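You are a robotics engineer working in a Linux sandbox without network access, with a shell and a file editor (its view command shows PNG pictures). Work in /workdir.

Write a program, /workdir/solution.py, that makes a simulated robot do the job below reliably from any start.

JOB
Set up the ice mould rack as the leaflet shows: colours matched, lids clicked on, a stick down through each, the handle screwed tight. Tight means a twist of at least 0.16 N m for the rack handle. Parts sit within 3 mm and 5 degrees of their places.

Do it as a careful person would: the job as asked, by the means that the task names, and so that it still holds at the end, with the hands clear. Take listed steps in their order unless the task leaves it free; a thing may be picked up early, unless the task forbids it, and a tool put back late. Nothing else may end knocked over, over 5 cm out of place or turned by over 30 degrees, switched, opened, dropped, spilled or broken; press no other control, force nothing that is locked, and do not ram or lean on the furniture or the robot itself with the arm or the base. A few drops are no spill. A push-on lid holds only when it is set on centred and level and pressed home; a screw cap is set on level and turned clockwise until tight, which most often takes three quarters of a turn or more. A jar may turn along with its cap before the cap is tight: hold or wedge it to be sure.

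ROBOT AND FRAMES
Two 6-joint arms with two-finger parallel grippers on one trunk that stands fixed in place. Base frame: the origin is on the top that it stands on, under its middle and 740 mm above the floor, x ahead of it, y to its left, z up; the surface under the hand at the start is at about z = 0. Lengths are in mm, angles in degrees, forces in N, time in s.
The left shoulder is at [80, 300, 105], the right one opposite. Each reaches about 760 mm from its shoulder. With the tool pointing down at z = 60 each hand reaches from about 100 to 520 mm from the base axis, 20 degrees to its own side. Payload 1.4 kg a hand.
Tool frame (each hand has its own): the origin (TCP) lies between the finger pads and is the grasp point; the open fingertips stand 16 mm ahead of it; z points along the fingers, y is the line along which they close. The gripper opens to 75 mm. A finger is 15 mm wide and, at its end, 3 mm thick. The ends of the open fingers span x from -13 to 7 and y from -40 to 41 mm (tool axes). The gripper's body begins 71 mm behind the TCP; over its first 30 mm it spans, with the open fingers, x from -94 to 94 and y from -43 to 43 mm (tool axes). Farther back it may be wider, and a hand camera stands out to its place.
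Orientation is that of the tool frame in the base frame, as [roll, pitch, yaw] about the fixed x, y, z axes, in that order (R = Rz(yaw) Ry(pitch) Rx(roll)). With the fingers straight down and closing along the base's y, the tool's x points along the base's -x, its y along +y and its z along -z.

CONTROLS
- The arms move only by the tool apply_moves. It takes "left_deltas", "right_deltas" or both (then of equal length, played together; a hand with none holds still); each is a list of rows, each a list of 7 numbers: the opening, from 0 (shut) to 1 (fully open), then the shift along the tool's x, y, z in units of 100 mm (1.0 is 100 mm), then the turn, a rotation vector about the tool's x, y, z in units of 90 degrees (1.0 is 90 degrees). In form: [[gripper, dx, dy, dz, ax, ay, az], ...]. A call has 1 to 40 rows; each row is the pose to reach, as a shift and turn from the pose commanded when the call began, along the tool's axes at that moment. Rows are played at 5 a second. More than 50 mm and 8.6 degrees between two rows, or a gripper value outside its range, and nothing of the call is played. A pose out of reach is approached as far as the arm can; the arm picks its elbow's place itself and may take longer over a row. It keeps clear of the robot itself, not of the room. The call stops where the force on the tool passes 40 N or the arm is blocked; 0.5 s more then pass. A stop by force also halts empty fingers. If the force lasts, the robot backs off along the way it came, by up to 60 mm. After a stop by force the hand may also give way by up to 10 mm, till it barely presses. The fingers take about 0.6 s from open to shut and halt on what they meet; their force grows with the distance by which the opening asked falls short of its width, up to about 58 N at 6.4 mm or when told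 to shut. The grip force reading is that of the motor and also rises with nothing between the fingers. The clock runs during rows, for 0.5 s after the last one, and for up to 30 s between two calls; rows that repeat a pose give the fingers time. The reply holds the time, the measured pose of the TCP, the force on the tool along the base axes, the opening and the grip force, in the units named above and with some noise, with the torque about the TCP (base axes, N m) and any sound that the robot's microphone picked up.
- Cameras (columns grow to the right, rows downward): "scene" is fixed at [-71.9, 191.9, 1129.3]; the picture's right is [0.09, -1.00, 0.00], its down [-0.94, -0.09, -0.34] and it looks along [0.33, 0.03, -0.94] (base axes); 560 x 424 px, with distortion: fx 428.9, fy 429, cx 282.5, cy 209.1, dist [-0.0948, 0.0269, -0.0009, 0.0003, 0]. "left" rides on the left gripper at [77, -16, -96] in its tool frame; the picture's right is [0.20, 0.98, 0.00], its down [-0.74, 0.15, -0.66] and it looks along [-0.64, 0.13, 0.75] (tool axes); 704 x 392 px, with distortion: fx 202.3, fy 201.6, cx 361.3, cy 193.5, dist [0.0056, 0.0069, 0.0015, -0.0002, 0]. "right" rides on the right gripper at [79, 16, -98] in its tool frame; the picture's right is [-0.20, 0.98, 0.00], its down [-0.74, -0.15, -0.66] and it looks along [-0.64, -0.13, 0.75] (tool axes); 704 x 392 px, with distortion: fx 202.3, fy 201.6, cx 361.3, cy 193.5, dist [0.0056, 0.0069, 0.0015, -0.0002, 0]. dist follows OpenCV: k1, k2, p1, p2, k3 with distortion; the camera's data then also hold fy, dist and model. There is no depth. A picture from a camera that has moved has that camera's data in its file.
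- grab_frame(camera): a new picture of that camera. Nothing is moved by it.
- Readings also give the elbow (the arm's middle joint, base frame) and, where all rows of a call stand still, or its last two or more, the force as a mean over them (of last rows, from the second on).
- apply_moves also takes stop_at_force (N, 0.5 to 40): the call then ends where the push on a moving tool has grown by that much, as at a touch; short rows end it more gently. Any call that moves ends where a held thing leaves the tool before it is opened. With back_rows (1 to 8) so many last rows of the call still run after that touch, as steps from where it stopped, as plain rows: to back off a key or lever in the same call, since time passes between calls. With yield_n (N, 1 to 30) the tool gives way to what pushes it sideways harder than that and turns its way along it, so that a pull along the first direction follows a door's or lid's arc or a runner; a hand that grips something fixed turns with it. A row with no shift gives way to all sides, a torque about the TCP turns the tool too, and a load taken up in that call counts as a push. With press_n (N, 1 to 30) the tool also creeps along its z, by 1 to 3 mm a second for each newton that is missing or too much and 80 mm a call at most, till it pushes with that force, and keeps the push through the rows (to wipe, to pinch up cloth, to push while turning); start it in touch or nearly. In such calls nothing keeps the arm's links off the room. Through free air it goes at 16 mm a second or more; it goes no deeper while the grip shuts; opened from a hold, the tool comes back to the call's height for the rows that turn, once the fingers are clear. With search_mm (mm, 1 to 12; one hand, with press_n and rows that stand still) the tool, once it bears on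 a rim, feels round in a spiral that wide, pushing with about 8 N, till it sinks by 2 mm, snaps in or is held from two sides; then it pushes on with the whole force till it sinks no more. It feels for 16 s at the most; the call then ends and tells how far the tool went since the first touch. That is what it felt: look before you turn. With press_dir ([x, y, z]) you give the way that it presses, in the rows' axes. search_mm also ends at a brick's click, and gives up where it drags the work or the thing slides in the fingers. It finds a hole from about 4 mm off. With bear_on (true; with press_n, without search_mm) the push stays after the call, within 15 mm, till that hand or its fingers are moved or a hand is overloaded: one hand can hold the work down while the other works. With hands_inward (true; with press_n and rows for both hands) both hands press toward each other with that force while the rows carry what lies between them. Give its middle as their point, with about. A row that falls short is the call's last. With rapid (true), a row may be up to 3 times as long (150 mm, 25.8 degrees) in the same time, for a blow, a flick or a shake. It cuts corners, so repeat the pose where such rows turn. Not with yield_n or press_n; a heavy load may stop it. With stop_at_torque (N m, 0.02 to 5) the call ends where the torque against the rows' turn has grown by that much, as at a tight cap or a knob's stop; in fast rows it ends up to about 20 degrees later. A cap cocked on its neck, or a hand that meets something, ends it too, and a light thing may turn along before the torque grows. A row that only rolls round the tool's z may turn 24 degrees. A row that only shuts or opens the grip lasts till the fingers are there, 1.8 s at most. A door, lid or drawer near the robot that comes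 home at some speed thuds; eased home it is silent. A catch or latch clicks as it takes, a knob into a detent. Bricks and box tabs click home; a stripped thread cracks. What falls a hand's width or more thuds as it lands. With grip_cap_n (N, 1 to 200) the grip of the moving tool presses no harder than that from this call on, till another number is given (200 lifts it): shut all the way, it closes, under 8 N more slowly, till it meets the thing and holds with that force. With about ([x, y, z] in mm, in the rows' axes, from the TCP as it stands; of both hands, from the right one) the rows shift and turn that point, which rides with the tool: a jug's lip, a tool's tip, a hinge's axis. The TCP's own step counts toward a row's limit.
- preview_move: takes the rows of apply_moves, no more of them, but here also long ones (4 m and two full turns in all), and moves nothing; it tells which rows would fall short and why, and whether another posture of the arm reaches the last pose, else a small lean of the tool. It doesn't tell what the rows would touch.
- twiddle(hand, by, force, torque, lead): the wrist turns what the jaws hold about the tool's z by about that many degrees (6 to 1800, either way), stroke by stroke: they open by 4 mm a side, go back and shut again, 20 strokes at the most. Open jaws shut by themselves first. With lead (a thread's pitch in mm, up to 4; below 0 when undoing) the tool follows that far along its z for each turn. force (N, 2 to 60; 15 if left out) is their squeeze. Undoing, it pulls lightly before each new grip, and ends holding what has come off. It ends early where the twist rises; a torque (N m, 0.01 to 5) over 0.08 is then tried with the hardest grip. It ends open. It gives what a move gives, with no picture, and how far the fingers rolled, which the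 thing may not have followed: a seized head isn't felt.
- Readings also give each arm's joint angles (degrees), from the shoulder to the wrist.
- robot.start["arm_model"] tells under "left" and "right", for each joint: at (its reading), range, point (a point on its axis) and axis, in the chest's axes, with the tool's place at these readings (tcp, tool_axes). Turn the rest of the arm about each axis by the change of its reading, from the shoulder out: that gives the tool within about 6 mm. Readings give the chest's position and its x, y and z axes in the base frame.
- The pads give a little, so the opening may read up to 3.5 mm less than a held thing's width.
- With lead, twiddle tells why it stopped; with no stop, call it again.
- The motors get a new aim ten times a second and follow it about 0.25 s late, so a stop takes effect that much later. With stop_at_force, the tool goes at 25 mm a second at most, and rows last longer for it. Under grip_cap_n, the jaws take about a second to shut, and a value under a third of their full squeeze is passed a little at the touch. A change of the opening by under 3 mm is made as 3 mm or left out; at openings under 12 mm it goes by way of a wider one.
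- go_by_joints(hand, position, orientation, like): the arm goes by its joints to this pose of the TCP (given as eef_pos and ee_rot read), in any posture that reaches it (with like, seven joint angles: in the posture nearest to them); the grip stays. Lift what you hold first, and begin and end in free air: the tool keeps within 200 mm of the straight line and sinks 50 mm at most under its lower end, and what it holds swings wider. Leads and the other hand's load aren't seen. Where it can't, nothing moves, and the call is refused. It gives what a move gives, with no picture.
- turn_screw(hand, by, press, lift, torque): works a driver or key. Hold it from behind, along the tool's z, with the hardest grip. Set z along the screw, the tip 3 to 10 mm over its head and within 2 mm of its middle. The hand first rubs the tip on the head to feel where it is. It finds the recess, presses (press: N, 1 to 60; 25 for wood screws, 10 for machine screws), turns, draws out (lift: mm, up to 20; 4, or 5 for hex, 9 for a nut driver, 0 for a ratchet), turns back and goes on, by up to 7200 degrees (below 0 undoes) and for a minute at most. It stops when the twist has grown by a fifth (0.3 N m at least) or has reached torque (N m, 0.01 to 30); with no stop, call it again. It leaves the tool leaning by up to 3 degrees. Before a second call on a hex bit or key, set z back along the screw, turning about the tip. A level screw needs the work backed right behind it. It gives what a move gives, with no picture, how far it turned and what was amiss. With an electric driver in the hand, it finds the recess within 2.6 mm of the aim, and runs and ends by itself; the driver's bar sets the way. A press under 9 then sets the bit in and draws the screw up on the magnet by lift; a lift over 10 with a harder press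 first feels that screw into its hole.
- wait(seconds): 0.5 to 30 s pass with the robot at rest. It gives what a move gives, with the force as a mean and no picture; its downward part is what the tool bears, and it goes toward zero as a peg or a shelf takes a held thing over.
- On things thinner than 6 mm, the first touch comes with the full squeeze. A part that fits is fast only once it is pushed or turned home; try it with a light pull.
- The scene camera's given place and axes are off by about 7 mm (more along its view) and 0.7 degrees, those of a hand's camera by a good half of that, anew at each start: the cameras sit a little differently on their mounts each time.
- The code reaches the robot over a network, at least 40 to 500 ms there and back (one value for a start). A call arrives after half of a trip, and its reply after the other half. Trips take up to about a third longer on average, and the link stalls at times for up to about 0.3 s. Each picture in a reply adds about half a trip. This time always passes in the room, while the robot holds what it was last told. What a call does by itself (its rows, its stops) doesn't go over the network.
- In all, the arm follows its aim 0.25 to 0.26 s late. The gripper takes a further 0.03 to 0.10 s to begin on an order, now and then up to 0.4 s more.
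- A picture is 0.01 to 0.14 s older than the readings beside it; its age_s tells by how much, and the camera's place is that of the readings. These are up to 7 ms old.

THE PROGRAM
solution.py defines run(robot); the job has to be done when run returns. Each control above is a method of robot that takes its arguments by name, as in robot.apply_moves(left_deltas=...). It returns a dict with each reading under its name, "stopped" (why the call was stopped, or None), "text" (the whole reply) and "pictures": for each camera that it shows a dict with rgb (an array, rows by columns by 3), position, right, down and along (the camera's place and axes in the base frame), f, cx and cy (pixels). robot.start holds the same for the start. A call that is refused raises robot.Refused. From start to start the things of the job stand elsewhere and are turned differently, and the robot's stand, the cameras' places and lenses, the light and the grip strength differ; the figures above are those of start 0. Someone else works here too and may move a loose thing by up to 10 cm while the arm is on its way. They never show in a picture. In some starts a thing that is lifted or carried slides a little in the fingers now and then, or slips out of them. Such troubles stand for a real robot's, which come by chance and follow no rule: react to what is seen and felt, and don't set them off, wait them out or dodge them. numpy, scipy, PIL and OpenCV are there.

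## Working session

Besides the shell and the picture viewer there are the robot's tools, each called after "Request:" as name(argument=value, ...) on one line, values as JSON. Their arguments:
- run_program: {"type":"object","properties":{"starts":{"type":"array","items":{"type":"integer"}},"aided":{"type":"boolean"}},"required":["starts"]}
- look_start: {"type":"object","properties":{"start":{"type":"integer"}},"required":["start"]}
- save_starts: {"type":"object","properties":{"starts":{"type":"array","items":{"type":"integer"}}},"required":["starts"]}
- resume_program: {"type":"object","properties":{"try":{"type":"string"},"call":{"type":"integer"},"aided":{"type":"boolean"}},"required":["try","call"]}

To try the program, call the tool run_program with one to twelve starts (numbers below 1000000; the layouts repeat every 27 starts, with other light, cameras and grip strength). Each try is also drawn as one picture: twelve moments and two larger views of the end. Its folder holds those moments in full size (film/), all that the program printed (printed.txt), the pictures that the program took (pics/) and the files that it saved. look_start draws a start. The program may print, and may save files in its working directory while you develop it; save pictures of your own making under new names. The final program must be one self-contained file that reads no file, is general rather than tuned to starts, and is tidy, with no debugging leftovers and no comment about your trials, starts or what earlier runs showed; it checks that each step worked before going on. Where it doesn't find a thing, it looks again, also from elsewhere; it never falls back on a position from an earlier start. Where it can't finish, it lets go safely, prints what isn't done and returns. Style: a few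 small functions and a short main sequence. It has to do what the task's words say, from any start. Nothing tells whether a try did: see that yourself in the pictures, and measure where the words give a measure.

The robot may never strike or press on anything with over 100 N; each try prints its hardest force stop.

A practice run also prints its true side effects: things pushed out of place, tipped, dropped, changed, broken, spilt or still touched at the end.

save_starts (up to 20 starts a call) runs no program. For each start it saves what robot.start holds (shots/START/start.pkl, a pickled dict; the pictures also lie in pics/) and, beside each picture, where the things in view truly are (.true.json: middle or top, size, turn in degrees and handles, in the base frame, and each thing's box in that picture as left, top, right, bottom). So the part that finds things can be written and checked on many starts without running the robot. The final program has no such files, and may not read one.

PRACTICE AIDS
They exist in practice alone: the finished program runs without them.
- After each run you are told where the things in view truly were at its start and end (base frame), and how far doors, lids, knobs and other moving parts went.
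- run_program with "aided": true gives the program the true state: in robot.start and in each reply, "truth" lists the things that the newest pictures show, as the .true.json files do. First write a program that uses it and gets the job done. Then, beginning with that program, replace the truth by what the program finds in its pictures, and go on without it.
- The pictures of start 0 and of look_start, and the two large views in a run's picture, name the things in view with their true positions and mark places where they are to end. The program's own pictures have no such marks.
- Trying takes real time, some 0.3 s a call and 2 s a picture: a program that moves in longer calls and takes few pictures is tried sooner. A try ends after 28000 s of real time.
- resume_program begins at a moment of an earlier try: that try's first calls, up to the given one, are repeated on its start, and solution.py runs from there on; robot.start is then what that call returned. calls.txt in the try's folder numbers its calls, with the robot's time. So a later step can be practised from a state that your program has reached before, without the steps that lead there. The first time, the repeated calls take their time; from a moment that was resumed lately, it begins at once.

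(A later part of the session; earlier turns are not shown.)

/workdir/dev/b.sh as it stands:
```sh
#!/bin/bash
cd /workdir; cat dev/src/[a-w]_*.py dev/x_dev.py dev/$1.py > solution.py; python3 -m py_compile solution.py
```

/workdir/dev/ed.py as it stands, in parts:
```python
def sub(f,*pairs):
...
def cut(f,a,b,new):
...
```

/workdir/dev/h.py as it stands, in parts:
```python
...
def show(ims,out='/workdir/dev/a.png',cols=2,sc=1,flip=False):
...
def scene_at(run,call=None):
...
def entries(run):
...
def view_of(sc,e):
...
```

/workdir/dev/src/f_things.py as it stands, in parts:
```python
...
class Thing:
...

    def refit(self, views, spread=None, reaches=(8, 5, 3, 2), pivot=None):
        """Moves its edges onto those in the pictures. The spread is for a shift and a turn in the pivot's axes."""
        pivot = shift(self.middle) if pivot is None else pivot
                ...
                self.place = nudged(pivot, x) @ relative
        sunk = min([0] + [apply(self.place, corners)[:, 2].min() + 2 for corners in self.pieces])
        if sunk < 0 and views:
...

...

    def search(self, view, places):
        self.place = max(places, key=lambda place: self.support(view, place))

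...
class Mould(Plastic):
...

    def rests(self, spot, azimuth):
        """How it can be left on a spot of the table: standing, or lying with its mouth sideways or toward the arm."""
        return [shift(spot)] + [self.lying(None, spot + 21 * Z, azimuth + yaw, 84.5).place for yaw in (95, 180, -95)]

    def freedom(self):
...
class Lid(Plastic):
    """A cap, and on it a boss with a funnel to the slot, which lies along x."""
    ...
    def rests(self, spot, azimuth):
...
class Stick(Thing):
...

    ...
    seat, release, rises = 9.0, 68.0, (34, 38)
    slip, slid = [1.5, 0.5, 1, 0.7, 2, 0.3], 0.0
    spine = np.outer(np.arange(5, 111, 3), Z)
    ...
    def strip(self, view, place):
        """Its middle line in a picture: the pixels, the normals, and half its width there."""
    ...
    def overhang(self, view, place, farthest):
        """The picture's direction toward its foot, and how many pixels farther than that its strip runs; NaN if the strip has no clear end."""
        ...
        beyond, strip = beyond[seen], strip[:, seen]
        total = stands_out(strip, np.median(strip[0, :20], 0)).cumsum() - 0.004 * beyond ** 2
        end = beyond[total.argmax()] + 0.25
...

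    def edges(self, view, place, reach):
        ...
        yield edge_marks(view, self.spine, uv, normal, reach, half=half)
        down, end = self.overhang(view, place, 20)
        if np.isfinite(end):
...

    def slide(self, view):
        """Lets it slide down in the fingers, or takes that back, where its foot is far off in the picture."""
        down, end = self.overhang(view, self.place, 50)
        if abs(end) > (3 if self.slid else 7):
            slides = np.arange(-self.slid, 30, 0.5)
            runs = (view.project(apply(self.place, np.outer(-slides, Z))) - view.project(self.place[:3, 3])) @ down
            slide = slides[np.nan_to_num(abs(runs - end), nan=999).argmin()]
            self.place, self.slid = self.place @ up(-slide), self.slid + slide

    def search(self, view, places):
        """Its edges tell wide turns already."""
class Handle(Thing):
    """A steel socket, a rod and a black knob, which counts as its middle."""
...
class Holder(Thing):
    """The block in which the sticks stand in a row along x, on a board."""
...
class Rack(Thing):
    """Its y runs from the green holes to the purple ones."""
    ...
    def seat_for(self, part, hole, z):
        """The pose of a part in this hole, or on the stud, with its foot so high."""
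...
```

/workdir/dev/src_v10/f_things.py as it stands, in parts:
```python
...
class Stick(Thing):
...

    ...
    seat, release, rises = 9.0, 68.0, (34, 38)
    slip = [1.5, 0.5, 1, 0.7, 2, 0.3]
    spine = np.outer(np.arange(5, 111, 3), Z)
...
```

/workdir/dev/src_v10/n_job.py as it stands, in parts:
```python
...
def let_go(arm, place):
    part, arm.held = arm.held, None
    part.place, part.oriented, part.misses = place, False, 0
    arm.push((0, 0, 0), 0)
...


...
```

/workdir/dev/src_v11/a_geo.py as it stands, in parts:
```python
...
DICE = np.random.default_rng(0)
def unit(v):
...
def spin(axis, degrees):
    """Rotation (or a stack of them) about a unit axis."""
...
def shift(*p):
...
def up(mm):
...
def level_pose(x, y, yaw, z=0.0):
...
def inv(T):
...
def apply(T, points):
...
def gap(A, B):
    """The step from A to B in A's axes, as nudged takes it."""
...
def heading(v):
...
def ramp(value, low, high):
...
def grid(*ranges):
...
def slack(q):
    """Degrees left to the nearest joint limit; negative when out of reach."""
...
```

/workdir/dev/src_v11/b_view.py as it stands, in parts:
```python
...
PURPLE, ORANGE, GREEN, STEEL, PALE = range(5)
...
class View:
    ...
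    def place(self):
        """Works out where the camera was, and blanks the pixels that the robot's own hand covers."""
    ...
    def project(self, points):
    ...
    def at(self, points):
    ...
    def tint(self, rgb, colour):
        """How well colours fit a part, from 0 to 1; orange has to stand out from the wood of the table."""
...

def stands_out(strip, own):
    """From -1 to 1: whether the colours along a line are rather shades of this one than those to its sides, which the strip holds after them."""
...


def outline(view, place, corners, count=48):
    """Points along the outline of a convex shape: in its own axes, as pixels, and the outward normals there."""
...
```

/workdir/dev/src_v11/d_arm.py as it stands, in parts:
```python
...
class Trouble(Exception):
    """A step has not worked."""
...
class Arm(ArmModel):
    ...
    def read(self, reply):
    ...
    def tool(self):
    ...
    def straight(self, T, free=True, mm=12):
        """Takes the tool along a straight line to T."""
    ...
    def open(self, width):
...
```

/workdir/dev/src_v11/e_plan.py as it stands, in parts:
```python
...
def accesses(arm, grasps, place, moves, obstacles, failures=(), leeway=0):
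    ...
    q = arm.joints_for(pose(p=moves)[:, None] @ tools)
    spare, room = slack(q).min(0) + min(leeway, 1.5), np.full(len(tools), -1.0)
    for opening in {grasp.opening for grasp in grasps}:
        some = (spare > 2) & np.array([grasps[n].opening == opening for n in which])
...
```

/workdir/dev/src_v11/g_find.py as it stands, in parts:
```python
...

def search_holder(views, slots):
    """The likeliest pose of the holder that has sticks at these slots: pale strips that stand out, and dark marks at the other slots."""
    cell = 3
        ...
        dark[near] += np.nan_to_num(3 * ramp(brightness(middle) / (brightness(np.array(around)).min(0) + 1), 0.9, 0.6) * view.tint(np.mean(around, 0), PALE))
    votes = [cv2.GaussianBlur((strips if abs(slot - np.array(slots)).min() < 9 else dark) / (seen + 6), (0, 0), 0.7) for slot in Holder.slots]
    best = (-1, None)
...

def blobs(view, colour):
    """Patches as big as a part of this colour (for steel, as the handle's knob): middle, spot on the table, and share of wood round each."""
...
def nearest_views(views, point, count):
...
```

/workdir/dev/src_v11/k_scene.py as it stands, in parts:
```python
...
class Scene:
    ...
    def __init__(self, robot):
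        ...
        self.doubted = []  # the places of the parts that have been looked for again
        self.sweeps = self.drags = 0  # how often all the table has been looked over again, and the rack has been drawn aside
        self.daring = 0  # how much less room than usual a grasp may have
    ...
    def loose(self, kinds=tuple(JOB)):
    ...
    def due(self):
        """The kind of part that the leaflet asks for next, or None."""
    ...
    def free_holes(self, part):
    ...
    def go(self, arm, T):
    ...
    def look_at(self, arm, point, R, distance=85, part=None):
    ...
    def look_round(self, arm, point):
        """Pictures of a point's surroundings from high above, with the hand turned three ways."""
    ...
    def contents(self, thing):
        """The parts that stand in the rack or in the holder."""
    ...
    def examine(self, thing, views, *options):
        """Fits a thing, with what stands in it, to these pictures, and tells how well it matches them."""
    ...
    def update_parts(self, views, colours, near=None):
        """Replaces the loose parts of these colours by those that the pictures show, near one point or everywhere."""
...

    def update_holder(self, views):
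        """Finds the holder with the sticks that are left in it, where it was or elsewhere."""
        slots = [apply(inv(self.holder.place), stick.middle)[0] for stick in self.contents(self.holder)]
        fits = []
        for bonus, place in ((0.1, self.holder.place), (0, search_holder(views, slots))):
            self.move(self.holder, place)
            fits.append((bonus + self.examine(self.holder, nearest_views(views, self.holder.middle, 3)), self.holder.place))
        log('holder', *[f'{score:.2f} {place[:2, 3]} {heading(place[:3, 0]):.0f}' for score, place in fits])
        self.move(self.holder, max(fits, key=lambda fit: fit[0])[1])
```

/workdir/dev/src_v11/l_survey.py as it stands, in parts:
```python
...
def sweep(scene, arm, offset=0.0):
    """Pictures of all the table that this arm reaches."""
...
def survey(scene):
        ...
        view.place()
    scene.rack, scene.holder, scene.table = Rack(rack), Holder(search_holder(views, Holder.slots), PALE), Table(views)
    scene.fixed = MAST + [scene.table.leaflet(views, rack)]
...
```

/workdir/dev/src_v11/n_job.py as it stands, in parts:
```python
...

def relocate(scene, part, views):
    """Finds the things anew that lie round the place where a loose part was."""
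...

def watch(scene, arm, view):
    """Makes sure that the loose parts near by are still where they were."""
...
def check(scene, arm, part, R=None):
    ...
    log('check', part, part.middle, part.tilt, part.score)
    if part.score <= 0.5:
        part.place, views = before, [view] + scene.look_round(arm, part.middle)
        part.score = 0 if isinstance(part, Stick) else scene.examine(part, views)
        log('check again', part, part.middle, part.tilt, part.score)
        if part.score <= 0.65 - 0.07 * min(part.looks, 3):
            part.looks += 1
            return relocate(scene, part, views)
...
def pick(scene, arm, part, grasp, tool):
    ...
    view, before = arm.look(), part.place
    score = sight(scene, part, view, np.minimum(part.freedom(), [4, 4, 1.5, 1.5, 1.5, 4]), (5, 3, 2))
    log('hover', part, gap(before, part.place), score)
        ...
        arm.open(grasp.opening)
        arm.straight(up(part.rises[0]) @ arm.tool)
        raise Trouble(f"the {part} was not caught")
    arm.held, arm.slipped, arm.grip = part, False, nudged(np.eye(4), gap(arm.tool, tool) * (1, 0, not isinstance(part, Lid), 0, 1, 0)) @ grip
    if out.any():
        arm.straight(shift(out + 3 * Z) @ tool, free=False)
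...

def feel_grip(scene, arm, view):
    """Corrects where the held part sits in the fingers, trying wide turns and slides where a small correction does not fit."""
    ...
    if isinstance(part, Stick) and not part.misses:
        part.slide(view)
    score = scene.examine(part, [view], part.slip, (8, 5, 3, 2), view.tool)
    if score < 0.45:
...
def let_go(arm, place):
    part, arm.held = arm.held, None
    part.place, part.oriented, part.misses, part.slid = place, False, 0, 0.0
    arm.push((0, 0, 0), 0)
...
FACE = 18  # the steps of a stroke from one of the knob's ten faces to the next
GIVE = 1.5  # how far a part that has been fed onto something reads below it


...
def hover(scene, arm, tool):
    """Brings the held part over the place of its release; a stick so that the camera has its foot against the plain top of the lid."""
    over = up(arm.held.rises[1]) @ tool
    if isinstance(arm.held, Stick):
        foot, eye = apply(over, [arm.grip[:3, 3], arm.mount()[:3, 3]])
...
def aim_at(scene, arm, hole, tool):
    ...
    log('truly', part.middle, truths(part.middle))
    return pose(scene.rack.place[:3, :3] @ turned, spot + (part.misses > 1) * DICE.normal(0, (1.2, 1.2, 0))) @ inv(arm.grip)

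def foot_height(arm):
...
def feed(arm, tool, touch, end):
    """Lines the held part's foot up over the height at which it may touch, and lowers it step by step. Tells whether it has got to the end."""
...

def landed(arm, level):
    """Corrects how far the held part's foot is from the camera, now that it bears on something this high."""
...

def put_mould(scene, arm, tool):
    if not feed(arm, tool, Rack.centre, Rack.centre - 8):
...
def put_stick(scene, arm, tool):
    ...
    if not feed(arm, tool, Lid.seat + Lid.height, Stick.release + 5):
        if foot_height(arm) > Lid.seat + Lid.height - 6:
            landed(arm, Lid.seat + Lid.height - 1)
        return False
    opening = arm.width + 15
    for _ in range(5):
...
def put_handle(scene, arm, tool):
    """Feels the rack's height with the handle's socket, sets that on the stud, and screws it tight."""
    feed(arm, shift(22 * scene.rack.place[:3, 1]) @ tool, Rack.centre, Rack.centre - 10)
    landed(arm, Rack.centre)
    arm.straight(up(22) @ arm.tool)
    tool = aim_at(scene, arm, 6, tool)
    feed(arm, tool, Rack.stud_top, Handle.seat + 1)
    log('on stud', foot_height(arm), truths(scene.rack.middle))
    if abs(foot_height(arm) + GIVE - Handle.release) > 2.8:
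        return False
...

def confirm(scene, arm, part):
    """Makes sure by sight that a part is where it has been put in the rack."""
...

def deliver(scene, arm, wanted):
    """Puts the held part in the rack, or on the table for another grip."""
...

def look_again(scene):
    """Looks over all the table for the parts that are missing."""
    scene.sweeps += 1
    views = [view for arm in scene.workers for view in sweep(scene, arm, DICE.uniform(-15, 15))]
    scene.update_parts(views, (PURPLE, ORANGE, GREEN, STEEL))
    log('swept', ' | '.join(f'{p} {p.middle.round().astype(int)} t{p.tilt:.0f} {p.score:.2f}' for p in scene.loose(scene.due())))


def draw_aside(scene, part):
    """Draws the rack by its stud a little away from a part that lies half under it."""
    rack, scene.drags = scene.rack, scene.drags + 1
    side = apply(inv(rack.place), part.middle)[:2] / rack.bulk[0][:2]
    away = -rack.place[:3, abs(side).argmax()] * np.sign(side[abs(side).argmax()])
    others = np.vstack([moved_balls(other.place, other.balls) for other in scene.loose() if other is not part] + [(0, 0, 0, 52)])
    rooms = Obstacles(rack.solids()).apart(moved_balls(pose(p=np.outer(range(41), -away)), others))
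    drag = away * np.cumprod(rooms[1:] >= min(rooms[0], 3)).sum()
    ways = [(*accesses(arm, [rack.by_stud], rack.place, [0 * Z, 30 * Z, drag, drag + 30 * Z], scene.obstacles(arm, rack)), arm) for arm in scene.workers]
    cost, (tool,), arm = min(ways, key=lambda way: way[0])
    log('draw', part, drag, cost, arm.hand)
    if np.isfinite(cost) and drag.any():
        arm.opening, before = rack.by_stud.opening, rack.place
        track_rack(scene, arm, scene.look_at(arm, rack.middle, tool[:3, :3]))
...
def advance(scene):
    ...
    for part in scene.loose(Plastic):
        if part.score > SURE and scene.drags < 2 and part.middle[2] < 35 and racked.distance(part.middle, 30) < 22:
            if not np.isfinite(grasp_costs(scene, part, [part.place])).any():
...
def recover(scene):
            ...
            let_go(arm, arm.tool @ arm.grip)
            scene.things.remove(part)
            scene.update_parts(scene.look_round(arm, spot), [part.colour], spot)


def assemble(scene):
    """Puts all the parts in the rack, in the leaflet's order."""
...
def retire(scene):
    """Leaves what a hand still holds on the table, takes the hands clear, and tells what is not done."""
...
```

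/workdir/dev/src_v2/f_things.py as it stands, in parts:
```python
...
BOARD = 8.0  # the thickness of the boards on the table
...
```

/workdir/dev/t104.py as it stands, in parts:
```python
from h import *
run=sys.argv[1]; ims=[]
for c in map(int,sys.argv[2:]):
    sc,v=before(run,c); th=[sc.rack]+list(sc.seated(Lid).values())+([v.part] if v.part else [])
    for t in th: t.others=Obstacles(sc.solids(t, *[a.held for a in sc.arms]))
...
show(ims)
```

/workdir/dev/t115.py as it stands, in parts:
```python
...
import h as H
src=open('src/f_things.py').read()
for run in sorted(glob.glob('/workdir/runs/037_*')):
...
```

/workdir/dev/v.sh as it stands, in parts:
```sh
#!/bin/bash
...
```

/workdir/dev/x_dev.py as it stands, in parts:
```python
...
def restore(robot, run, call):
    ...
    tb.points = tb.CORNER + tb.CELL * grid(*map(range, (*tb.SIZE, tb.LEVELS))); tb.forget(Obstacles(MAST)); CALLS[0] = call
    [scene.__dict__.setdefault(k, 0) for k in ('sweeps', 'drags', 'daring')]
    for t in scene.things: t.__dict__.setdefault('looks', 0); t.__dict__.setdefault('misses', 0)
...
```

View /workdir/dev/a.png

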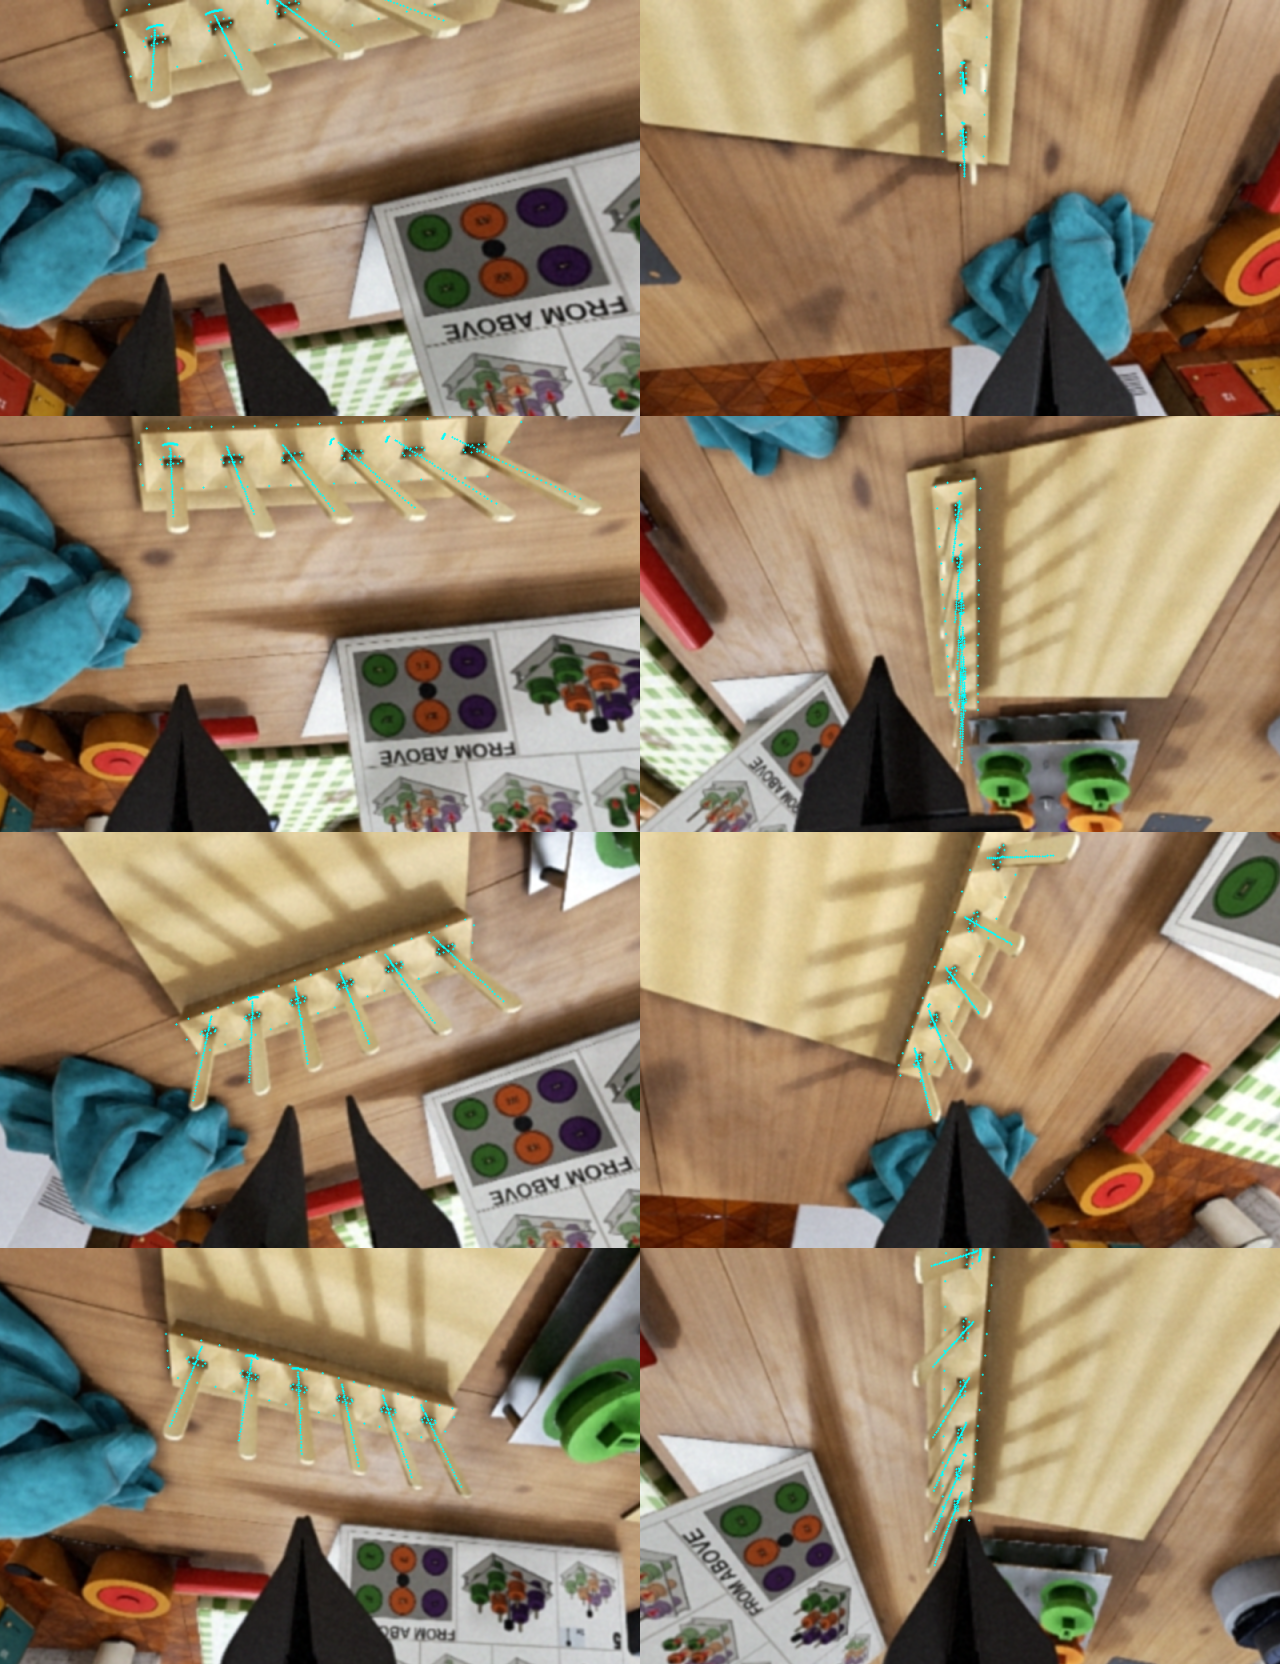

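```bash
cd /workdir/dev; cat > /tmp/e.py <<'E'
from ed import *
cut('b_view.py','def stands_out(','def outline(','''def stands_out(strip, half):
    """From -1 to 1: whether a line's colours are rather shades of those at its start than those to its sides, which follow them in the strip.

    What is only twice half pixels wide is blurred with its sides."""
    middle, flank = strip[0], strip[1:].mean(0)
    share = np.linspace(min(0.3 + half / 4, 1), 1, 3)[:, None, None, None]
    shades = np.linspace(0.8, 1.15, 8)[:, None, None] * np.median(middle[:20], 0)
    owned = ((middle - share * shades - (1 - share) * flank) ** 2).sum(-1).min((0, 1))
    plain = 1 / (1 / (((middle - flank) ** 2).sum(-1) + 1) + 1 / 1500)
    return (plain - owned) / (150 + plain + owned)


''')
sub('f_things.py',
("stands_out(strip, np.median(strip[0, :20], 0))","stands_out(strip, half[0, 0])"),
("slip, slid = [1.5, 0.5, 1, 0.7, 2, 0.3], 0.0","slip = [1.5, 0.5, 1, 0.7, 2, 0.3]"),
("down, end = self.overhang(view, place, 20)","down, end = self.overhang(view, place, 20 if self.misses else 8)"),
('''    def rests(self, spot, azimuth):
        return [level_pose(*spot[:2], yaw, spot[2]) for yaw in (0, 90)]
''','''    def rests(self, spot, azimuth):
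        """It does not stand by itself."""
        return []
'''),
('''    def refit(self, views, spread=None, reaches=(8, 5, 3, 2), pivot=None):
        """Moves its edges onto those in the pictures. The spread is for a shift and a turn in the pivot's axes."""''',
'''    def refit(self, views, spread=None, reaches=(8, 5, 3, 2), pivot=None, floor=-2):
        """Moves its edges onto those in the pictures, not under the floor. The spread is for a shift and a turn in the pivot's axes."""'''),
(".min() + 2 for corners",".min() - floor for corners"))
cut('f_things.py','    def slide(self, view):','    def search(self, view, places):\n        """Its edges','''    def slide(self, view):
        """How far the picture shows it to have slid down in the fingers; 0 if not clearly."""
        down, end = self.overhang(view, self.place, 50)
        slides = np.arange(0, 30, 0.5)
        runs = (view.project(apply(self.place, np.outer(-slides, Z))) - view.project(self.place[:3, 3])) @ down
        return slides[np.nan_to_num(abs(runs - end), nan=999).argmin()] if end > 7 else 0

''')
sub('g_find.py',('''def search_holder(views, slots):
    """The likeliest pose of the holder that has sticks at these slots: pale strips that stand out, and dark marks at the other slots."""''',
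'''def search_holder(views, count):
    """The likeliest pose of a holder with so many sticks, and their slots: pale strips stand out there, and the other slots are dark."""'''))
cut('g_find.py','    votes = [cv2.GaussianBlur((strips','def blobs(','''    dark, gain = (cv2.GaussianBlur(votes / (seen + 6), (0, 0), 0.7) for votes in (dark, strips - dark))
    best = (-1, None, None)
    for yaw in range(50, 131):
        steps = np.round(np.outer(Holder.slots, spin(Z, yaw)[:2, 0]) / cell).astype(int)
        darks, gains = (np.array([np.roll(votes, -step, (0, 1)) for step in steps]) for votes in (dark, gain))
        score = (darks.sum(0) + np.sort(gains, 0)[6 - count:].sum(0)) * (1 - abs(yaw - 90) / 1000)
        x, y = np.unravel_index(score.argmax(), score.shape)
        slots = np.sort(Holder.slots[np.argsort(-gains[:, x, y])[:count]])
        best = max(best, (score[x, y], level_pose(*table[x, y, :2], yaw, BOARD), slots), key=lambda found: found[0])
    return best[1:]


''')
cut('k_scene.py','    def update_holder(',None,'''    def update_holder(self, views):
        """Finds the holder, where it was or elsewhere, and the slots of the sticks that are left in it."""
        def fit(place, slots):
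            self.holder.place = place
            for stick, slot in zip(sticks, slots):
                stick.place, stick.score, stick.checked = place @ shift(slot * X), 1.0, False
            return self.examine(self.holder, nearest_views(views, self.holder.middle, 4))
        sticks = self.contents(self.holder)
        former = self.holder.place, [apply(inv(self.holder.place), stick.middle)[0] for stick in sticks]
        old, new = fit(*former), fit(*search_holder(views, len(sticks)))
        log('holder', old, former[0][:2, 3], new, self.holder.place[:2, 3], heading(self.holder.place[:3, 0]), [int(stick.middle[1]) for stick in sticks])
        if old > new + 0.15:
            fit(*former)
''')
sub('l_survey.py',("Holder(search_holder(views, Holder.slots), PALE)","Holder(search_holder(views, 6)[0], PALE)"))
sub('e_plan.py',("    spare, room = slack(q).min(0) + min(leeway, 1.5), np.full(len(tools), -1.0)\n",
"    spare, room = np.minimum(slack(q), q[..., 2] - (0 if leeway else 38)).min(0) + min(leeway, 1.5), np.full(len(tools), -1.0)\n"))
sub('n_job.py',
('''    if part.score <= 0.5:
        part.place, views = before, [view] + scene.look_round(arm, part.middle)
        part.score = 0 if isinstance(part, Stick) else scene.examine(part, views)
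        log('check again', part, part.middle, part.tilt, part.score)
        if part.score <= 0.65 - 0.07 * min(part.looks, 3):
''','''    enough = 0.65 - 0.07 * min(part.looks, 3)
    if part.score <= min(enough, 0.5):
        part.place, views = before, [view] + scene.look_round(arm, part.middle)
        part.score = 0 if isinstance(part, Stick) else scene.examine(part, views)
        log('check again', part, part.middle, part.tilt, part.score)
        if part.score <= enough:
'''),
("[4, 4, 1.5, 1.5, 1.5, 4]), (5, 3, 2))","[4, 4, 1.5, 1.5, 1.5, 4]), (5, 3, 2), None, -9)"),
('''        arm.straight(up(part.rises[0]) @ arm.tool)
        raise Trouble(f"the {part} was not caught")''','''        arm.straight(up(part.rises[0]) @ arm.tool)
        if isinstance(part, Stick):
            relocate(scene, part, scene.look_round(arm, scene.holder.middle))
        raise Trouble(f"the {part} was not caught")'''),
('''def feel_grip(scene, arm, view):''','''def follow_slide(scene, arm, view):
    """Where the held stick seems to have slid in the fingers, looks at it against two more backgrounds, and takes the middle one of the three."""
    stick = arm.held
    if slide := stick.slide(view):
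        slides = [slide]
        for side in (-25, 25):
            scene.go(arm, shift(15 * Z + side * view.tool[:3, 1]) @ view.tool)
            slides.append(stick.slide(arm.look()))
        log('slides', slides)
        arm.grip = arm.grip @ up(-np.median(slides))
        stick.place = view.tool @ arm.grip
        scene.go(arm, view.tool)


def feel_grip(scene, arm, view):'''),
("        part.slide(view)\n","        follow_slide(scene, arm, view)\n"),
("part.place, part.oriented, part.misses, part.slid = place, False, 0, 0.0","part.place, part.oriented, part.misses = place, False, 0"),
("GIVE = 1.5  # how far a part that has been fed onto something reads below it\n",
 "BESIDE = 38.0  # how far along the rack from the stud its top is bare, with the most room between the lids\n"
 "TRIES = np.array([(0, 0), (0, 0), (3, 0), (-3, 0), (0, 2.3), (0, -2.3), (0, 0), (6, 0), (-6, 0)])  # where to aim after so many misses, along the tool's x and y\n"),
('''; a stick so that the camera has its foot against the plain top of the lid."""
    over = up(arm.held.rises[1]) @ tool
''','''; a stick or the handle so that the camera has its foot against something plain."""
    over = up(arm.held.rises[1]) @ tool
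    if isinstance(arm.held, Handle):
        return scene.go(arm, shift(BESIDE * arm.side * scene.rack.place[:3, 1]) @ over)
'''),
("spot + (part.misses > 1) * DICE.normal(0, (1.2, 1.2, 0))) @ inv(arm.grip)","spot + TRIES[part.misses % len(TRIES)] @ unit(tool[:3, :2].T * (1, 1, 0))) @ inv(arm.grip)"),
('''        if foot_height(arm) > Lid.seat + Lid.height - 6:
            landed(arm, Lid.seat + Lid.height - 1)
        return False
''','''        if (longer := foot_height(arm) - Lid.seat - Lid.height) > 1:
            arm.grip = arm.grip @ up(-min(longer + 1, 12))
        return False
'''),
('''    feed(arm, shift(22 * scene.rack.place[:3, 1]) @ tool, Rack.centre, Rack.centre - 10)
    landed(arm, Rack.centre)
    arm.straight(up(22) @ arm.tool)
''','''    feed(arm, shift(BESIDE * arm.side * scene.rack.place[:3, 1]) @ tool, Rack.centre, Rack.centre - 10)
    give = np.clip(Rack.centre - foot_height(arm), -2, 6)
    log('landed', foot_height(arm), arm.force)
    arm.straight(up(22) @ arm.tool)
'''),
("    feed(arm, tool, Rack.stud_top, Handle.seat + 1)\n","    feed(arm, tool, Rack.stud_top - give, Handle.seat + 2 - give)\n"),
("log('on stud', foot_height(arm), truths","log('on stud', foot_height(arm) + give, truths"),
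("abs(foot_height(arm) + GIVE - Handle.release)","abs(foot_height(arm) + give - Handle.release)"),
("    rack, scene.drags = scene.rack, scene.drags + 1\n","    rack = scene.rack\n"),
("np.outer(range(41), -away)","np.outer(range(42 - scene.drawn), -away)"),
("    log('draw', part, drag, cost, arm.hand)\n","    log('draw', part, drag, cost, arm.hand)\n    scene.drawn += max(int(np.linalg.norm(drag)), 15)\n"),
("scene.drags < 2","scene.drawn < 30"),
)
cut('n_job.py','def landed(','def put_mould(','')
cut('n_job.py','def confirm(','def deliver(','''def shown_seated(scene, part, views):
    """Whether the pictures show a part at its place in the rack."""
    seat, score = part.place, scene.examine(part, views, [1.5, 1.5, 2, 1, 1, 0.01])
    log('PLACED', part, part.hole, gap(seat, part.place), score, truths(part.middle))
    part.place = seat
    return score > 0.5


def confirm(scene, arm, part):
    """Makes sure by sight that a part is where it has been put in the rack."""
    if not shown_seated(scene, part, [scene.look_at(arm, apply(part.place, part.height * Z), arm.tool[:3, :3])]):
        if not shown_seated(scene, part, views := scene.look_round(arm, part.middle)):
            look_for(scene, part, views)
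            raise Trouble(f"the {part} is not in its place")


def look_for(scene, part, views):
    """Finds a part that has got away: a mould or a stick may have fallen into its place."""
    part.hole, lost = None, part.place
    for hole in scene.free_holes(part) if isinstance(part, (Mould, Stick)) and type(part) is scene.due() else ():
        part.hole, part.place = hole, scene.rack.seat_for(part, hole, part.seat)
        if np.linalg.norm((part.place - lost)[:2, 3]) < 30 and shown_seated(scene, part, views):
            return
    scene.things.remove(part)
    scene.update_parts(views, [part.colour], lost[:3, 3])


''')
sub('n_job.py',('''            scene.things.remove(part)
            scene.update_parts(scene.look_round(arm, spot), [part.colour], spot)
''','''            look_for(scene, part, scene.look_round(arm, spot))
'''))
sub('k_scene.py',("self.sweeps = self.drags = 0  # how often all the table has been looked over again, and the rack has been drawn aside","self.sweeps = self.drawn = 0  # how often all the table has been looked over again; how far the rack has been drawn aside"))
E
PYTHONPATH=. python3 /tmp/e.py; sed -i "s/'sweeps', 'drags', 'daring'/'sweeps', 'drawn', 'daring'/" h.py x_dev.py; grep -n "def slack" -A6 src/a_geo.py; grep -n "LIMITS\|LOW\b" src/a_geo.py | head; cat > t118.py <<'E'
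from h import *
import h as H
H.log=lambda *a: print(*[f'{x:.2f}' if isinstance(x,float) else x for x in a])
run='037_start149'; E=entries(run)
for a,b in ((660,667),(669,676),(812,819),(833,840)):
    sc=scene_at(run,a-1); t=time.time(); sc.update_holder([view_of(sc,e) for e in E if a<=e['call']<=b]); print(time.time()-t)
E
python3 t118.py
```

```text
140:def slack(q):
141-    """Degrees left to the nearest joint limit; negative when out of reach."""
142-    return np.minimum(q - LIMITS[:, 0], LIMITS[:, 1] - q).min(-1)
143-
144-
145-def leaning(azimuth, tilt, roll=0.0, side=0.0):
146-    """Tool axes: fingers down, leaning by tilt toward the azimuth and by side across it, then rolled."""
105:LIMITS = np.array([[-145, 145], [-88, 118], [30, 175], [-88, 88], [-88, 88], [-118, 118]], float)
142:    return np.minimum(q - LIMITS[:, 0], LIMITS[:, 1] - q).min(-1)
holder 0.07 [ 393. -167.] 0.73 [ 319.78 -192.03] 87.20 [-281, -245, -210, -174, -138, -102]
0.7610259056091309
holder 0.33 [ 323.95 -192.43] 0.31 [ 321.39 -199.76] 96.65 [-289, -253, -217, -181, -146, -110]
0.9439780712127686
holder 0.33 [ 328.64 -206.22] 0.70 [ 335.46 -167.27] 86.67 [-185, -77]
0.7525193691253662
holder 0.74 [ 330.72 -206.63] 0.91 [ 328.74 -169.11] 86.41 [-79]
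0.751361608505249
```

```bash
cd /workdir/dev; cat > t119.py <<'E'
from h import *
run='037_start149'; E=entries(run); ims=[]
def maps(views):
    cell = 3
    table = grid(range(150, 560, cell), range(-500, 500, cell), [0])[:, :, 0]
    strips, dark, seen = np.zeros((3, *table.shape[:2]))
    for view in views:
        near = np.linalg.norm(table - view.eye, axis=-1) < 520
        aside = 9 * unit(np.cross(table[near] - view.eye, Z))
        for z in (75, 95, 112):
            middle, *flanks = (view.at(table[near] + z * Z + side * aside) for side in (0, -1, 1))
            contrast = np.min([np.linalg.norm(middle - flank, axis=-1) for flank in flanks], 0)
            strips[near] += np.nan_to_num(view.tint(middle, PALE) * ramp(contrast, 10, 40))
            seen[near] += np.isfinite(contrast)
    return strips/(seen+6)
for a,b in ((660,667),(669,676)):
    sc=scene_at(run,a-1); V=[view_of(sc,e) for e in E if a<=e['call']<=b]; m=maps(V)[20:110,40:170]; print(m.max(),search_holder(V,6))
    ims.append(np.uint8(np.dstack([m/m.max()*255]*3)))
show(ims,sc=5)
E
python3 t119.py
```

```text
0.5617377257484988 (array([[   0.05,   -1.  ,    0.  ,  324.  ],
       [   1.  ,    0.05,    0.  , -188.  ],
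       [   0.  ,    0.  ,    1.  ,    8.  ],
       [   0.  ,    0.  ,    0.  ,    1.  ]]), array([-90., -54., -18.,  18.,  54.,  90.]))
0.5522229416029794 (array([[  -0.12,   -0.99,    0.  ,  321.  ],
       [   0.99,   -0.12,    0.  , -200.  ],
       [   0.  ,    0.  ,    1.  ,    8.  ],
       [   0.  ,    0.  ,    0.  ,    1.  ]]), array([-90., -54., -18.,  18.,  54.,  90.]))
```

View /workdir/dev/a.png

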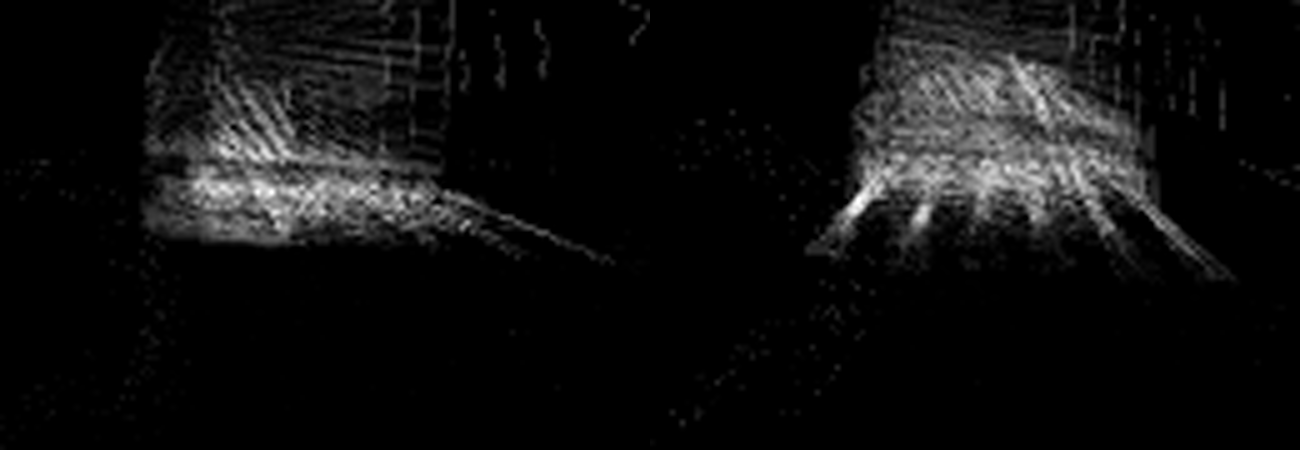

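```bash
cd /workdir/dev; cat > /tmp/e.py <<'E'
from ed import *
cut('n_job.py','def relocate(','def watch(','''def look_again(scene):
    """Looks over all the table for the parts that are missing."""
    scene.sweeps += 1
    views = [view for arm in scene.workers for view in sweep(scene, arm, DICE.uniform(-15, 15))]
    scene.update_holder(views)
    scene.update_parts(views, (PURPLE, ORANGE, GREEN, STEEL))
    log('swept', ' | '.join(f'{p} {p.middle.round().astype(int)} t{p.tilt:.0f} {p.score:.2f}' for p in scene.loose(scene.due())))


def relocate(scene, part, views):
    """Finds the things anew that lie round the place where a loose part was."""
    if isinstance(part, Stick):
        return look_again(scene)
    scene.update_parts(views, [part.colour], part.middle)
    log('relocated', ' | '.join(f'{p} {p.middle.round().astype(int)} t{p.tilt:.0f} {p.score:.2f}' for p in scene.loose() if p.colour == part.colour))


''')
s=open('src/n_job.py').read(); i=s.rindex('def look_again('); j=s.index('def draw_aside('); open('src/n_job.py','w').write(s[:i]+s[j:])
sub('n_job.py',("            relocate(scene, part, scene.look_round(arm, scene.holder.middle))\n","            look_again(scene)\n"))
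E
PYTHONPATH=. python3 /tmp/e.py; cat > t118.py <<'E'
from h import *
import h as H
H.log=lambda *a: print(*[f'{x:.2f}' if isinstance(x,float) else x for x in a])
run='037_start149'; E=entries(run)
for a,b in ((841,884),(885,928),(929,972)):
    sc=scene_at(run,840); sc.update_holder([view_of(sc,e) for e in E if a<=e['call']<=b])
for run,ends in (('037_start146',[(650,693)]),('037_start152',[(460,505)]),('037_start154',[(268,310)])):
  E=entries(run)
  for a,b in ends:
    sc=scene_at(run,a); sc.update_holder([view_of(sc,e) for e in E if a<=e['call']<=b])
E
python3 t118.py; grep -n "def sweep" -A6 src/l_survey.py | head -8
```

```text
holder 0.57 [ 327.13 -205.26] 0.88 [ 328.82 -168.37] 85.97 [-186, -78]
holder 0.58 [ 327.13 -205.26] 0.89 [ 328.88 -168.38] 85.93 [-186, -78]
holder 0.56 [ 327.13 -205.26] 0.82 [ 330.2  -169.08] 86.78 [-115, -79]
holder 0.91 [338.22 -64.14] 0.91 [329.9  -68.77] 90.75 []
holder 0.90 [396. -17.] 0.90 [394.5  -16.43] 89.40 [-106, -70, -34, 1, 37, 73]
holder 0.93 [393. -14.] 0.93 [393.63 -14.95] 89.73 [-104, -68, -32, 3, 39, 75]
5:def sweep(scene, arm, offset=0.0):
6-    """Pictures of all the table that this arm reaches."""
7-    arm.shut(10)
8-    azimuths = offset + (np.linspace(-75, 100, 6) if arm.hand == "left" else np.linspace(-40, 60, 4))
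9-    return scene.views_from(arm, [arm.over(a, 230, 172, 5) for a in azimuths] + [arm.over(a, 300, 176, 9, 100) for a in azimuths[::-1]])
10-
11-
```

```bash
cd /workdir/dev; W=150 ./v.sh 037_start149 562 660 | grep -v truly; python3 t104.py 037_start149 580 595 610 646
```

```text
566 check again purple lid [252.7 -211.2 24.1] 4.24 0.02
566 relocated purple lid [472 -239 9] t1 0.96 | purple mould [620 -264 25] t96 0.36 | purple mould [467 -210 23] t92 0.34 | purple lid [287 -214 16] t
566 choose purple lid [286.9 -214.1 16.2] 0.25 right 2 0
568 check purple lid [286.6 -214.1 17.1] 1.19 0.90
568 choose purple lid [286.6 -213.9 17.2] 1.55 right 2 0
570 hover purple lid [0.2 -0.6 1.4 -0.5 1.1 -0.7] 0.84
573 shut 11.50 11.50 [-1.7 0.3 -2.3 -0.1 -0.2 0.1] [-1.4 -0.1 2.7]
576 rack [-1.8 1. 0. 0. 0. 0.1] 0.71
576 in hand [-0.7 0.1 -1.1 0.1 -0.9 0. ] 0.87
576 deliver purple lid 0 [63.5 43.4 51.2 56.8 14.3 -28. ]
578 rack near [-0.4 0.3 0. 0. 0. -0.4] 0.62
578 in hand [-0.1 -0. 0.2 -0. 0.1 0.1] 0.82
587 hooked [1.2 1.7 6.6] [1.1 3.7 2.5] [-16. -16. -16. -16. 32. 9. -3. 5.]
587 pressed 8 [1.2 1.7 6.6] [1.1 3.7 2.5]
588 TROUBLE the purple lid did not go in
591 rack [2.7 -1.7 0. 0. 0. 0.1] 0.73
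591 in hand [0.2 -0. -0.2 0. -0.1 0.1] 0.88
591 deliver purple lid 0 [63.1 43.3 51.3 56.6 14.3 -28.3]
594 rack near [-2.9 1.4 -0. 0. 0. -0. ] 0.66
594 in hand [-0.1 0.1 0.2 0.1 0.4 0. ] 0.80
605 hooked [-0.1 1.4 5.7] [-1.7 -3.5 -0.3] [-16. -16. -16. -16. 31. 8. -4. 4.]
605 pressed 8 [-0.1 1.4 5.7] [-1.7 -3.5 -0.3]
606 TROUBLE the purple lid did not go in
609 rack [2.8 -1.4 0. 0. 0. -0. ] 0.75
609 in hand [0. -0.1 -0.2 -0. -0.4 0.1] 0.88
609 deliver purple lid 0 [63.2 43.2 51.4 56.6 14.3 -28.4]
611 rack near [-2.6 1. -0. 0. 0. -0.1] 0.62
611 in hand [-0. 0.1 0.1 0. 0.4 0. ] 0.77
616 hooked [-1.2 3.2 7.5] [3.1 5.4 4.6] [-16. -16. -16. -16. 32. 8. -4. 4.]
616 pressed 8 [-1.2 3.2 7.5] [3.1 5.4 4.6]
617 TROUBLE the purple lid did not go in
619 in hand [0.1 -0. -0.2 -0. -0.1 0.1] 0.82
619 deliver purple lid None [69.6 4. 122.7 61.5 26.5 -113.7]
623 touch down purple lid [110. -60. 0.] [1.8 1. 4.3 -0.4 -0.2 0.2] [3.1 0.1 7.6]
626 choose purple lid [110. -60. 10.] 0.00 left 8 0
629 check purple lid [109.7 -61.5 12.7] 3.52 0.53
629 choose purple lid [110. -61.4 11.4] 7.24 left 8 0
631 hover purple lid [0.3 -0.7 0.9 -1.2 3.7 -1.2] 0.67
637 shut 11.50 11.50 [-0.2 4.2 3.1 -0.9 0. -0.2] [0. -0.9 5. ]
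640 rack [1. 0.6 0. -0. -0. 0.6] 0.67
640 in hand [1.3 -0.1 1.4 0.3 3.3 -0. ] 0.89
640 deliver purple lid 0 [-36. -3.8 112.7 63.7 -2. 47.2]
642 rack near [-2.1 0.2 -0. -0. -0. -0. ] 0.57
642 in hand [0.1 -0.2 -0.4 0.5 1.1 0. ] 0.79
649 hooked [1.1 0. 0.7] [0.4 -1.6 2. ] [9. 15. 25. 31. 30. 23. 14. 9.]
652 >> apply_moves None heard: snap
652 pressed 26 [-0.8 -1.5 -3.3] [-0.7 -0.9 17.2]
657 PLACED purple lid 0 [0.4 0.4 -0.3 -0.5 0.5 0. ] 0.79 
657 choose stick [389.9 -256.9 65. ] 0.00 right 17 5
660 check stick [385. -256.5 65. ] 0.00 0.03
```

View /workdir/dev/a.png

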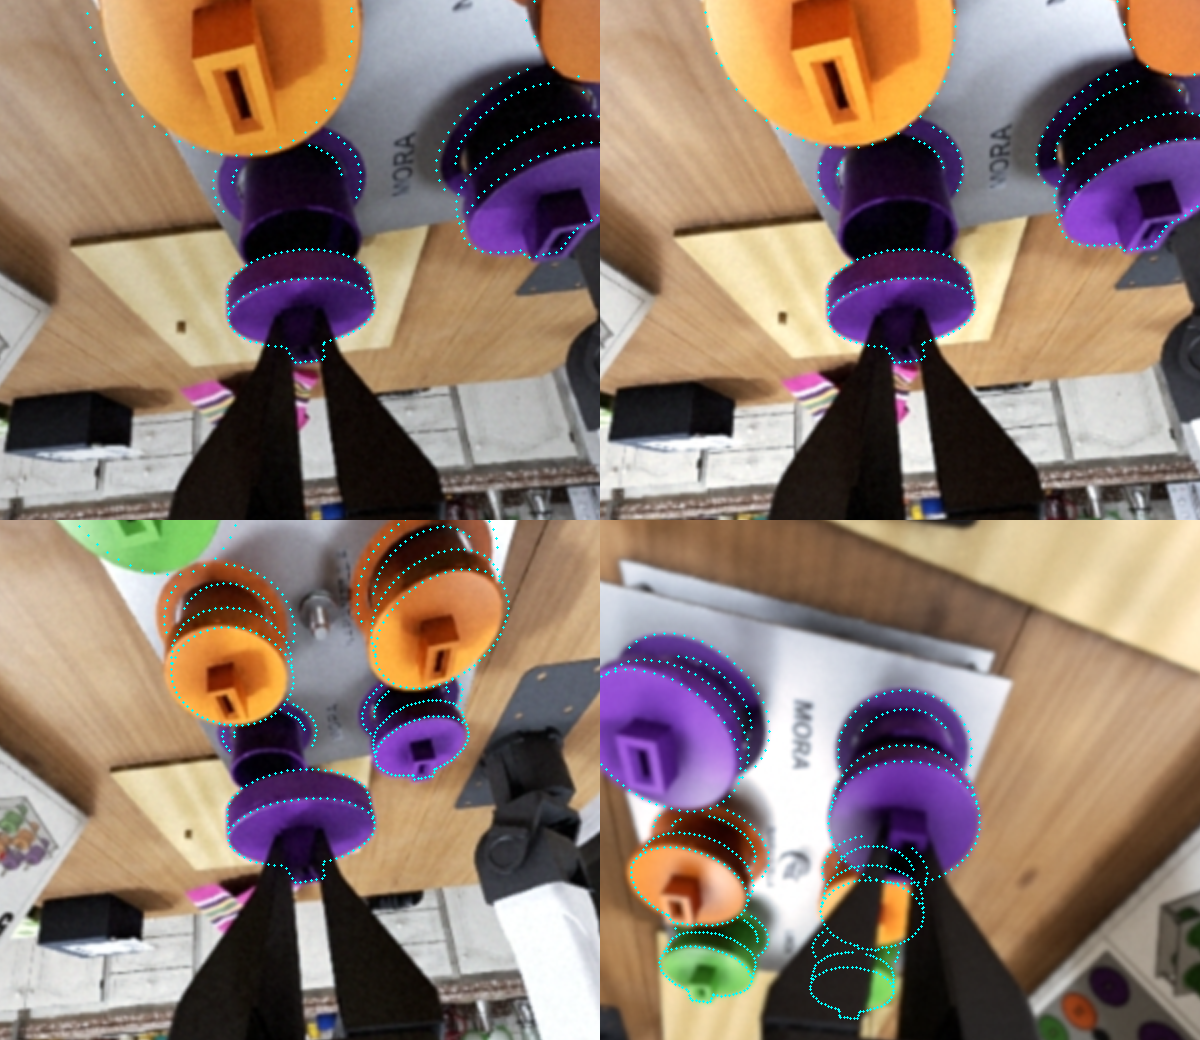

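```bash
cd /workdir/dev; cat e24.py; ls ../runs/037_start155/cp6[0-4]*; sed -E 's/"?037_start[0-9]+"?|'"'"'0[0-9]+_start[0-9]+'"'"'/"037_start155"/' e24.py > /dev/null; cat > r.sh <<'E'
#!/bin/bash
# r.sh run call: build for resuming
cat > /workdir/dev/e24.py <<X
def run(robot):
    robot = Spy(robot)
    scene = restore(robot, '$1', $2)
    assemble(scene); checkpoint(scene); retire(scene)
    log('ALL DONE' if scene.due() is None else 'GAVE UP')
X
cd /workdir/dev; ./b.sh e24
E
chmod +x r.sh; ./r.sh 037_start155 630
```

```text
def run(robot):
    s = int(os.getcwd().split('start')[-1].split('_')[0]); robot = Spy(robot)
    scene = restore(robot, f'030_start{s}', {121:416,123:403,124:415,125:532,126:382,127:392,128:384,129:502,130:443,131:399}[s])
    scene.move(scene.rack, up(-scene.rack.place[2, 3]) @ scene.rack.place)
    for t in scene.things: t.checked = False
    for k in scene.loose(Stick): k.place = scene.holder.place @ shift(round((apply(inv(scene.holder.place), k.middle)[0] + 18) / 36) * 36 - 18, 0, 0)
    if s in (128, 130, 127):
        for g in Stick.by_faces: g.cost += 30
    try:
        assemble(scene); checkpoint(scene); retire(scene)
        log('ALL DONE' if scene.due() is None else 'GAVE UP')
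    except Exception: log(traceback.format_exc())
../runs/037_start155/cp612.pkl
../runs/037_start155/cp614.pkl
../runs/037_start155/cp628.pkl
../runs/037_start155/cp630.pkl
```

Request:
resume_program(try="037_start155", call=630)

```text
start 155: the program ran to its end; ended at 1570 s after 415 calls; force stops 0; side effects: none; picture: runs/038_start155/film.png
truly, at the start (base frame, mm): ice mould rack middle [275.0, 250.0, 31.0], turned -92.0 degrees; purple ice mould middle [323.0, 515.0, 43.0], turned -90.0 degrees; lolly stick middle [395.0, 75.0, 65.0], turned -90.0 degrees; purple ice mould middle [441.0, 367.0, 35.0], turned -43.0 degrees; lolly stick middle [395.0, 39.0, 65.0], turned -90.0 degrees; orange ice mould middle [247.0, 623.0, 43.0], turned -74.0 degrees; lolly stick middle [395.0, 3.0, 65.0], turned -90.0 degrees; orange ice mould middle [276.0, 434.0, 43.0], turned -64.0 degrees; lolly stick middle [395.0, -33.0, 65.0], turned -90.0 degrees; green ice mould middle [46.0, 528.0, 35.0], turned 149.0 degrees; lolly stick middle [395.0, -69.0, 65.0], turned -90.0 degrees; green ice mould middle [156.0, 472.0, 35.0], turned -81.0 degrees; lolly stick middle [395.0, -105.0, 65.0], turned -90.0 degrees; purple mould lid middle [263.0, 78.0, 21.0], turned 19.0 degrees; purple mould lid middle [323.0, -15.0, 21.0], turned -90.0 degrees; orange mould lid middle [185.0, -101.0, 18.0], turned -99.0 degrees
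truly, at the end (base frame, mm): ice mould rack middle [275.0, 250.0, 31.0], turned -92.0 degrees; purple ice mould middle [324.0, 324.0, 41.0], turned -164.0 degrees; lolly stick middle [324.0, 325.0, 66.0], turned 89.0 degrees; purple ice mould middle [232.0, 328.0, 41.0], turned -124.0 degrees; lolly stick middle [229.0, 251.0, 66.0], turned -92.0 degrees; orange ice mould middle [229.0, 250.0, 41.0], turned -161.0 degrees; lolly stick middle [322.0, 249.0, 66.0], turned -91.0 degrees; orange ice mould middle [322.0, 248.0, 41.0], turned -122.0 degrees; lolly stick middle [231.0, 328.0, 66.0], turned -92.0 degrees; green ice mould middle [228.0, 176.0, 41.0], turned 16.0 degrees; lolly stick middle [320.0, 172.0, 66.0], turned -91.0 degrees; green ice mould middle [319.0, 172.0, 41.0], turned -173.0 degrees; lolly stick middle [229.0, 176.0, 66.0], turned -94.0 degrees; purple mould lid middle [232.0, 328.0, 81.0], turned 88.0 degrees; purple mould lid middle [324.0, 324.0, 81.0], turned 89.0 degrees; orange mould lid middle [229.0, 250.0, 81.0], turned -92.0 degrees
The rack is set up.
```

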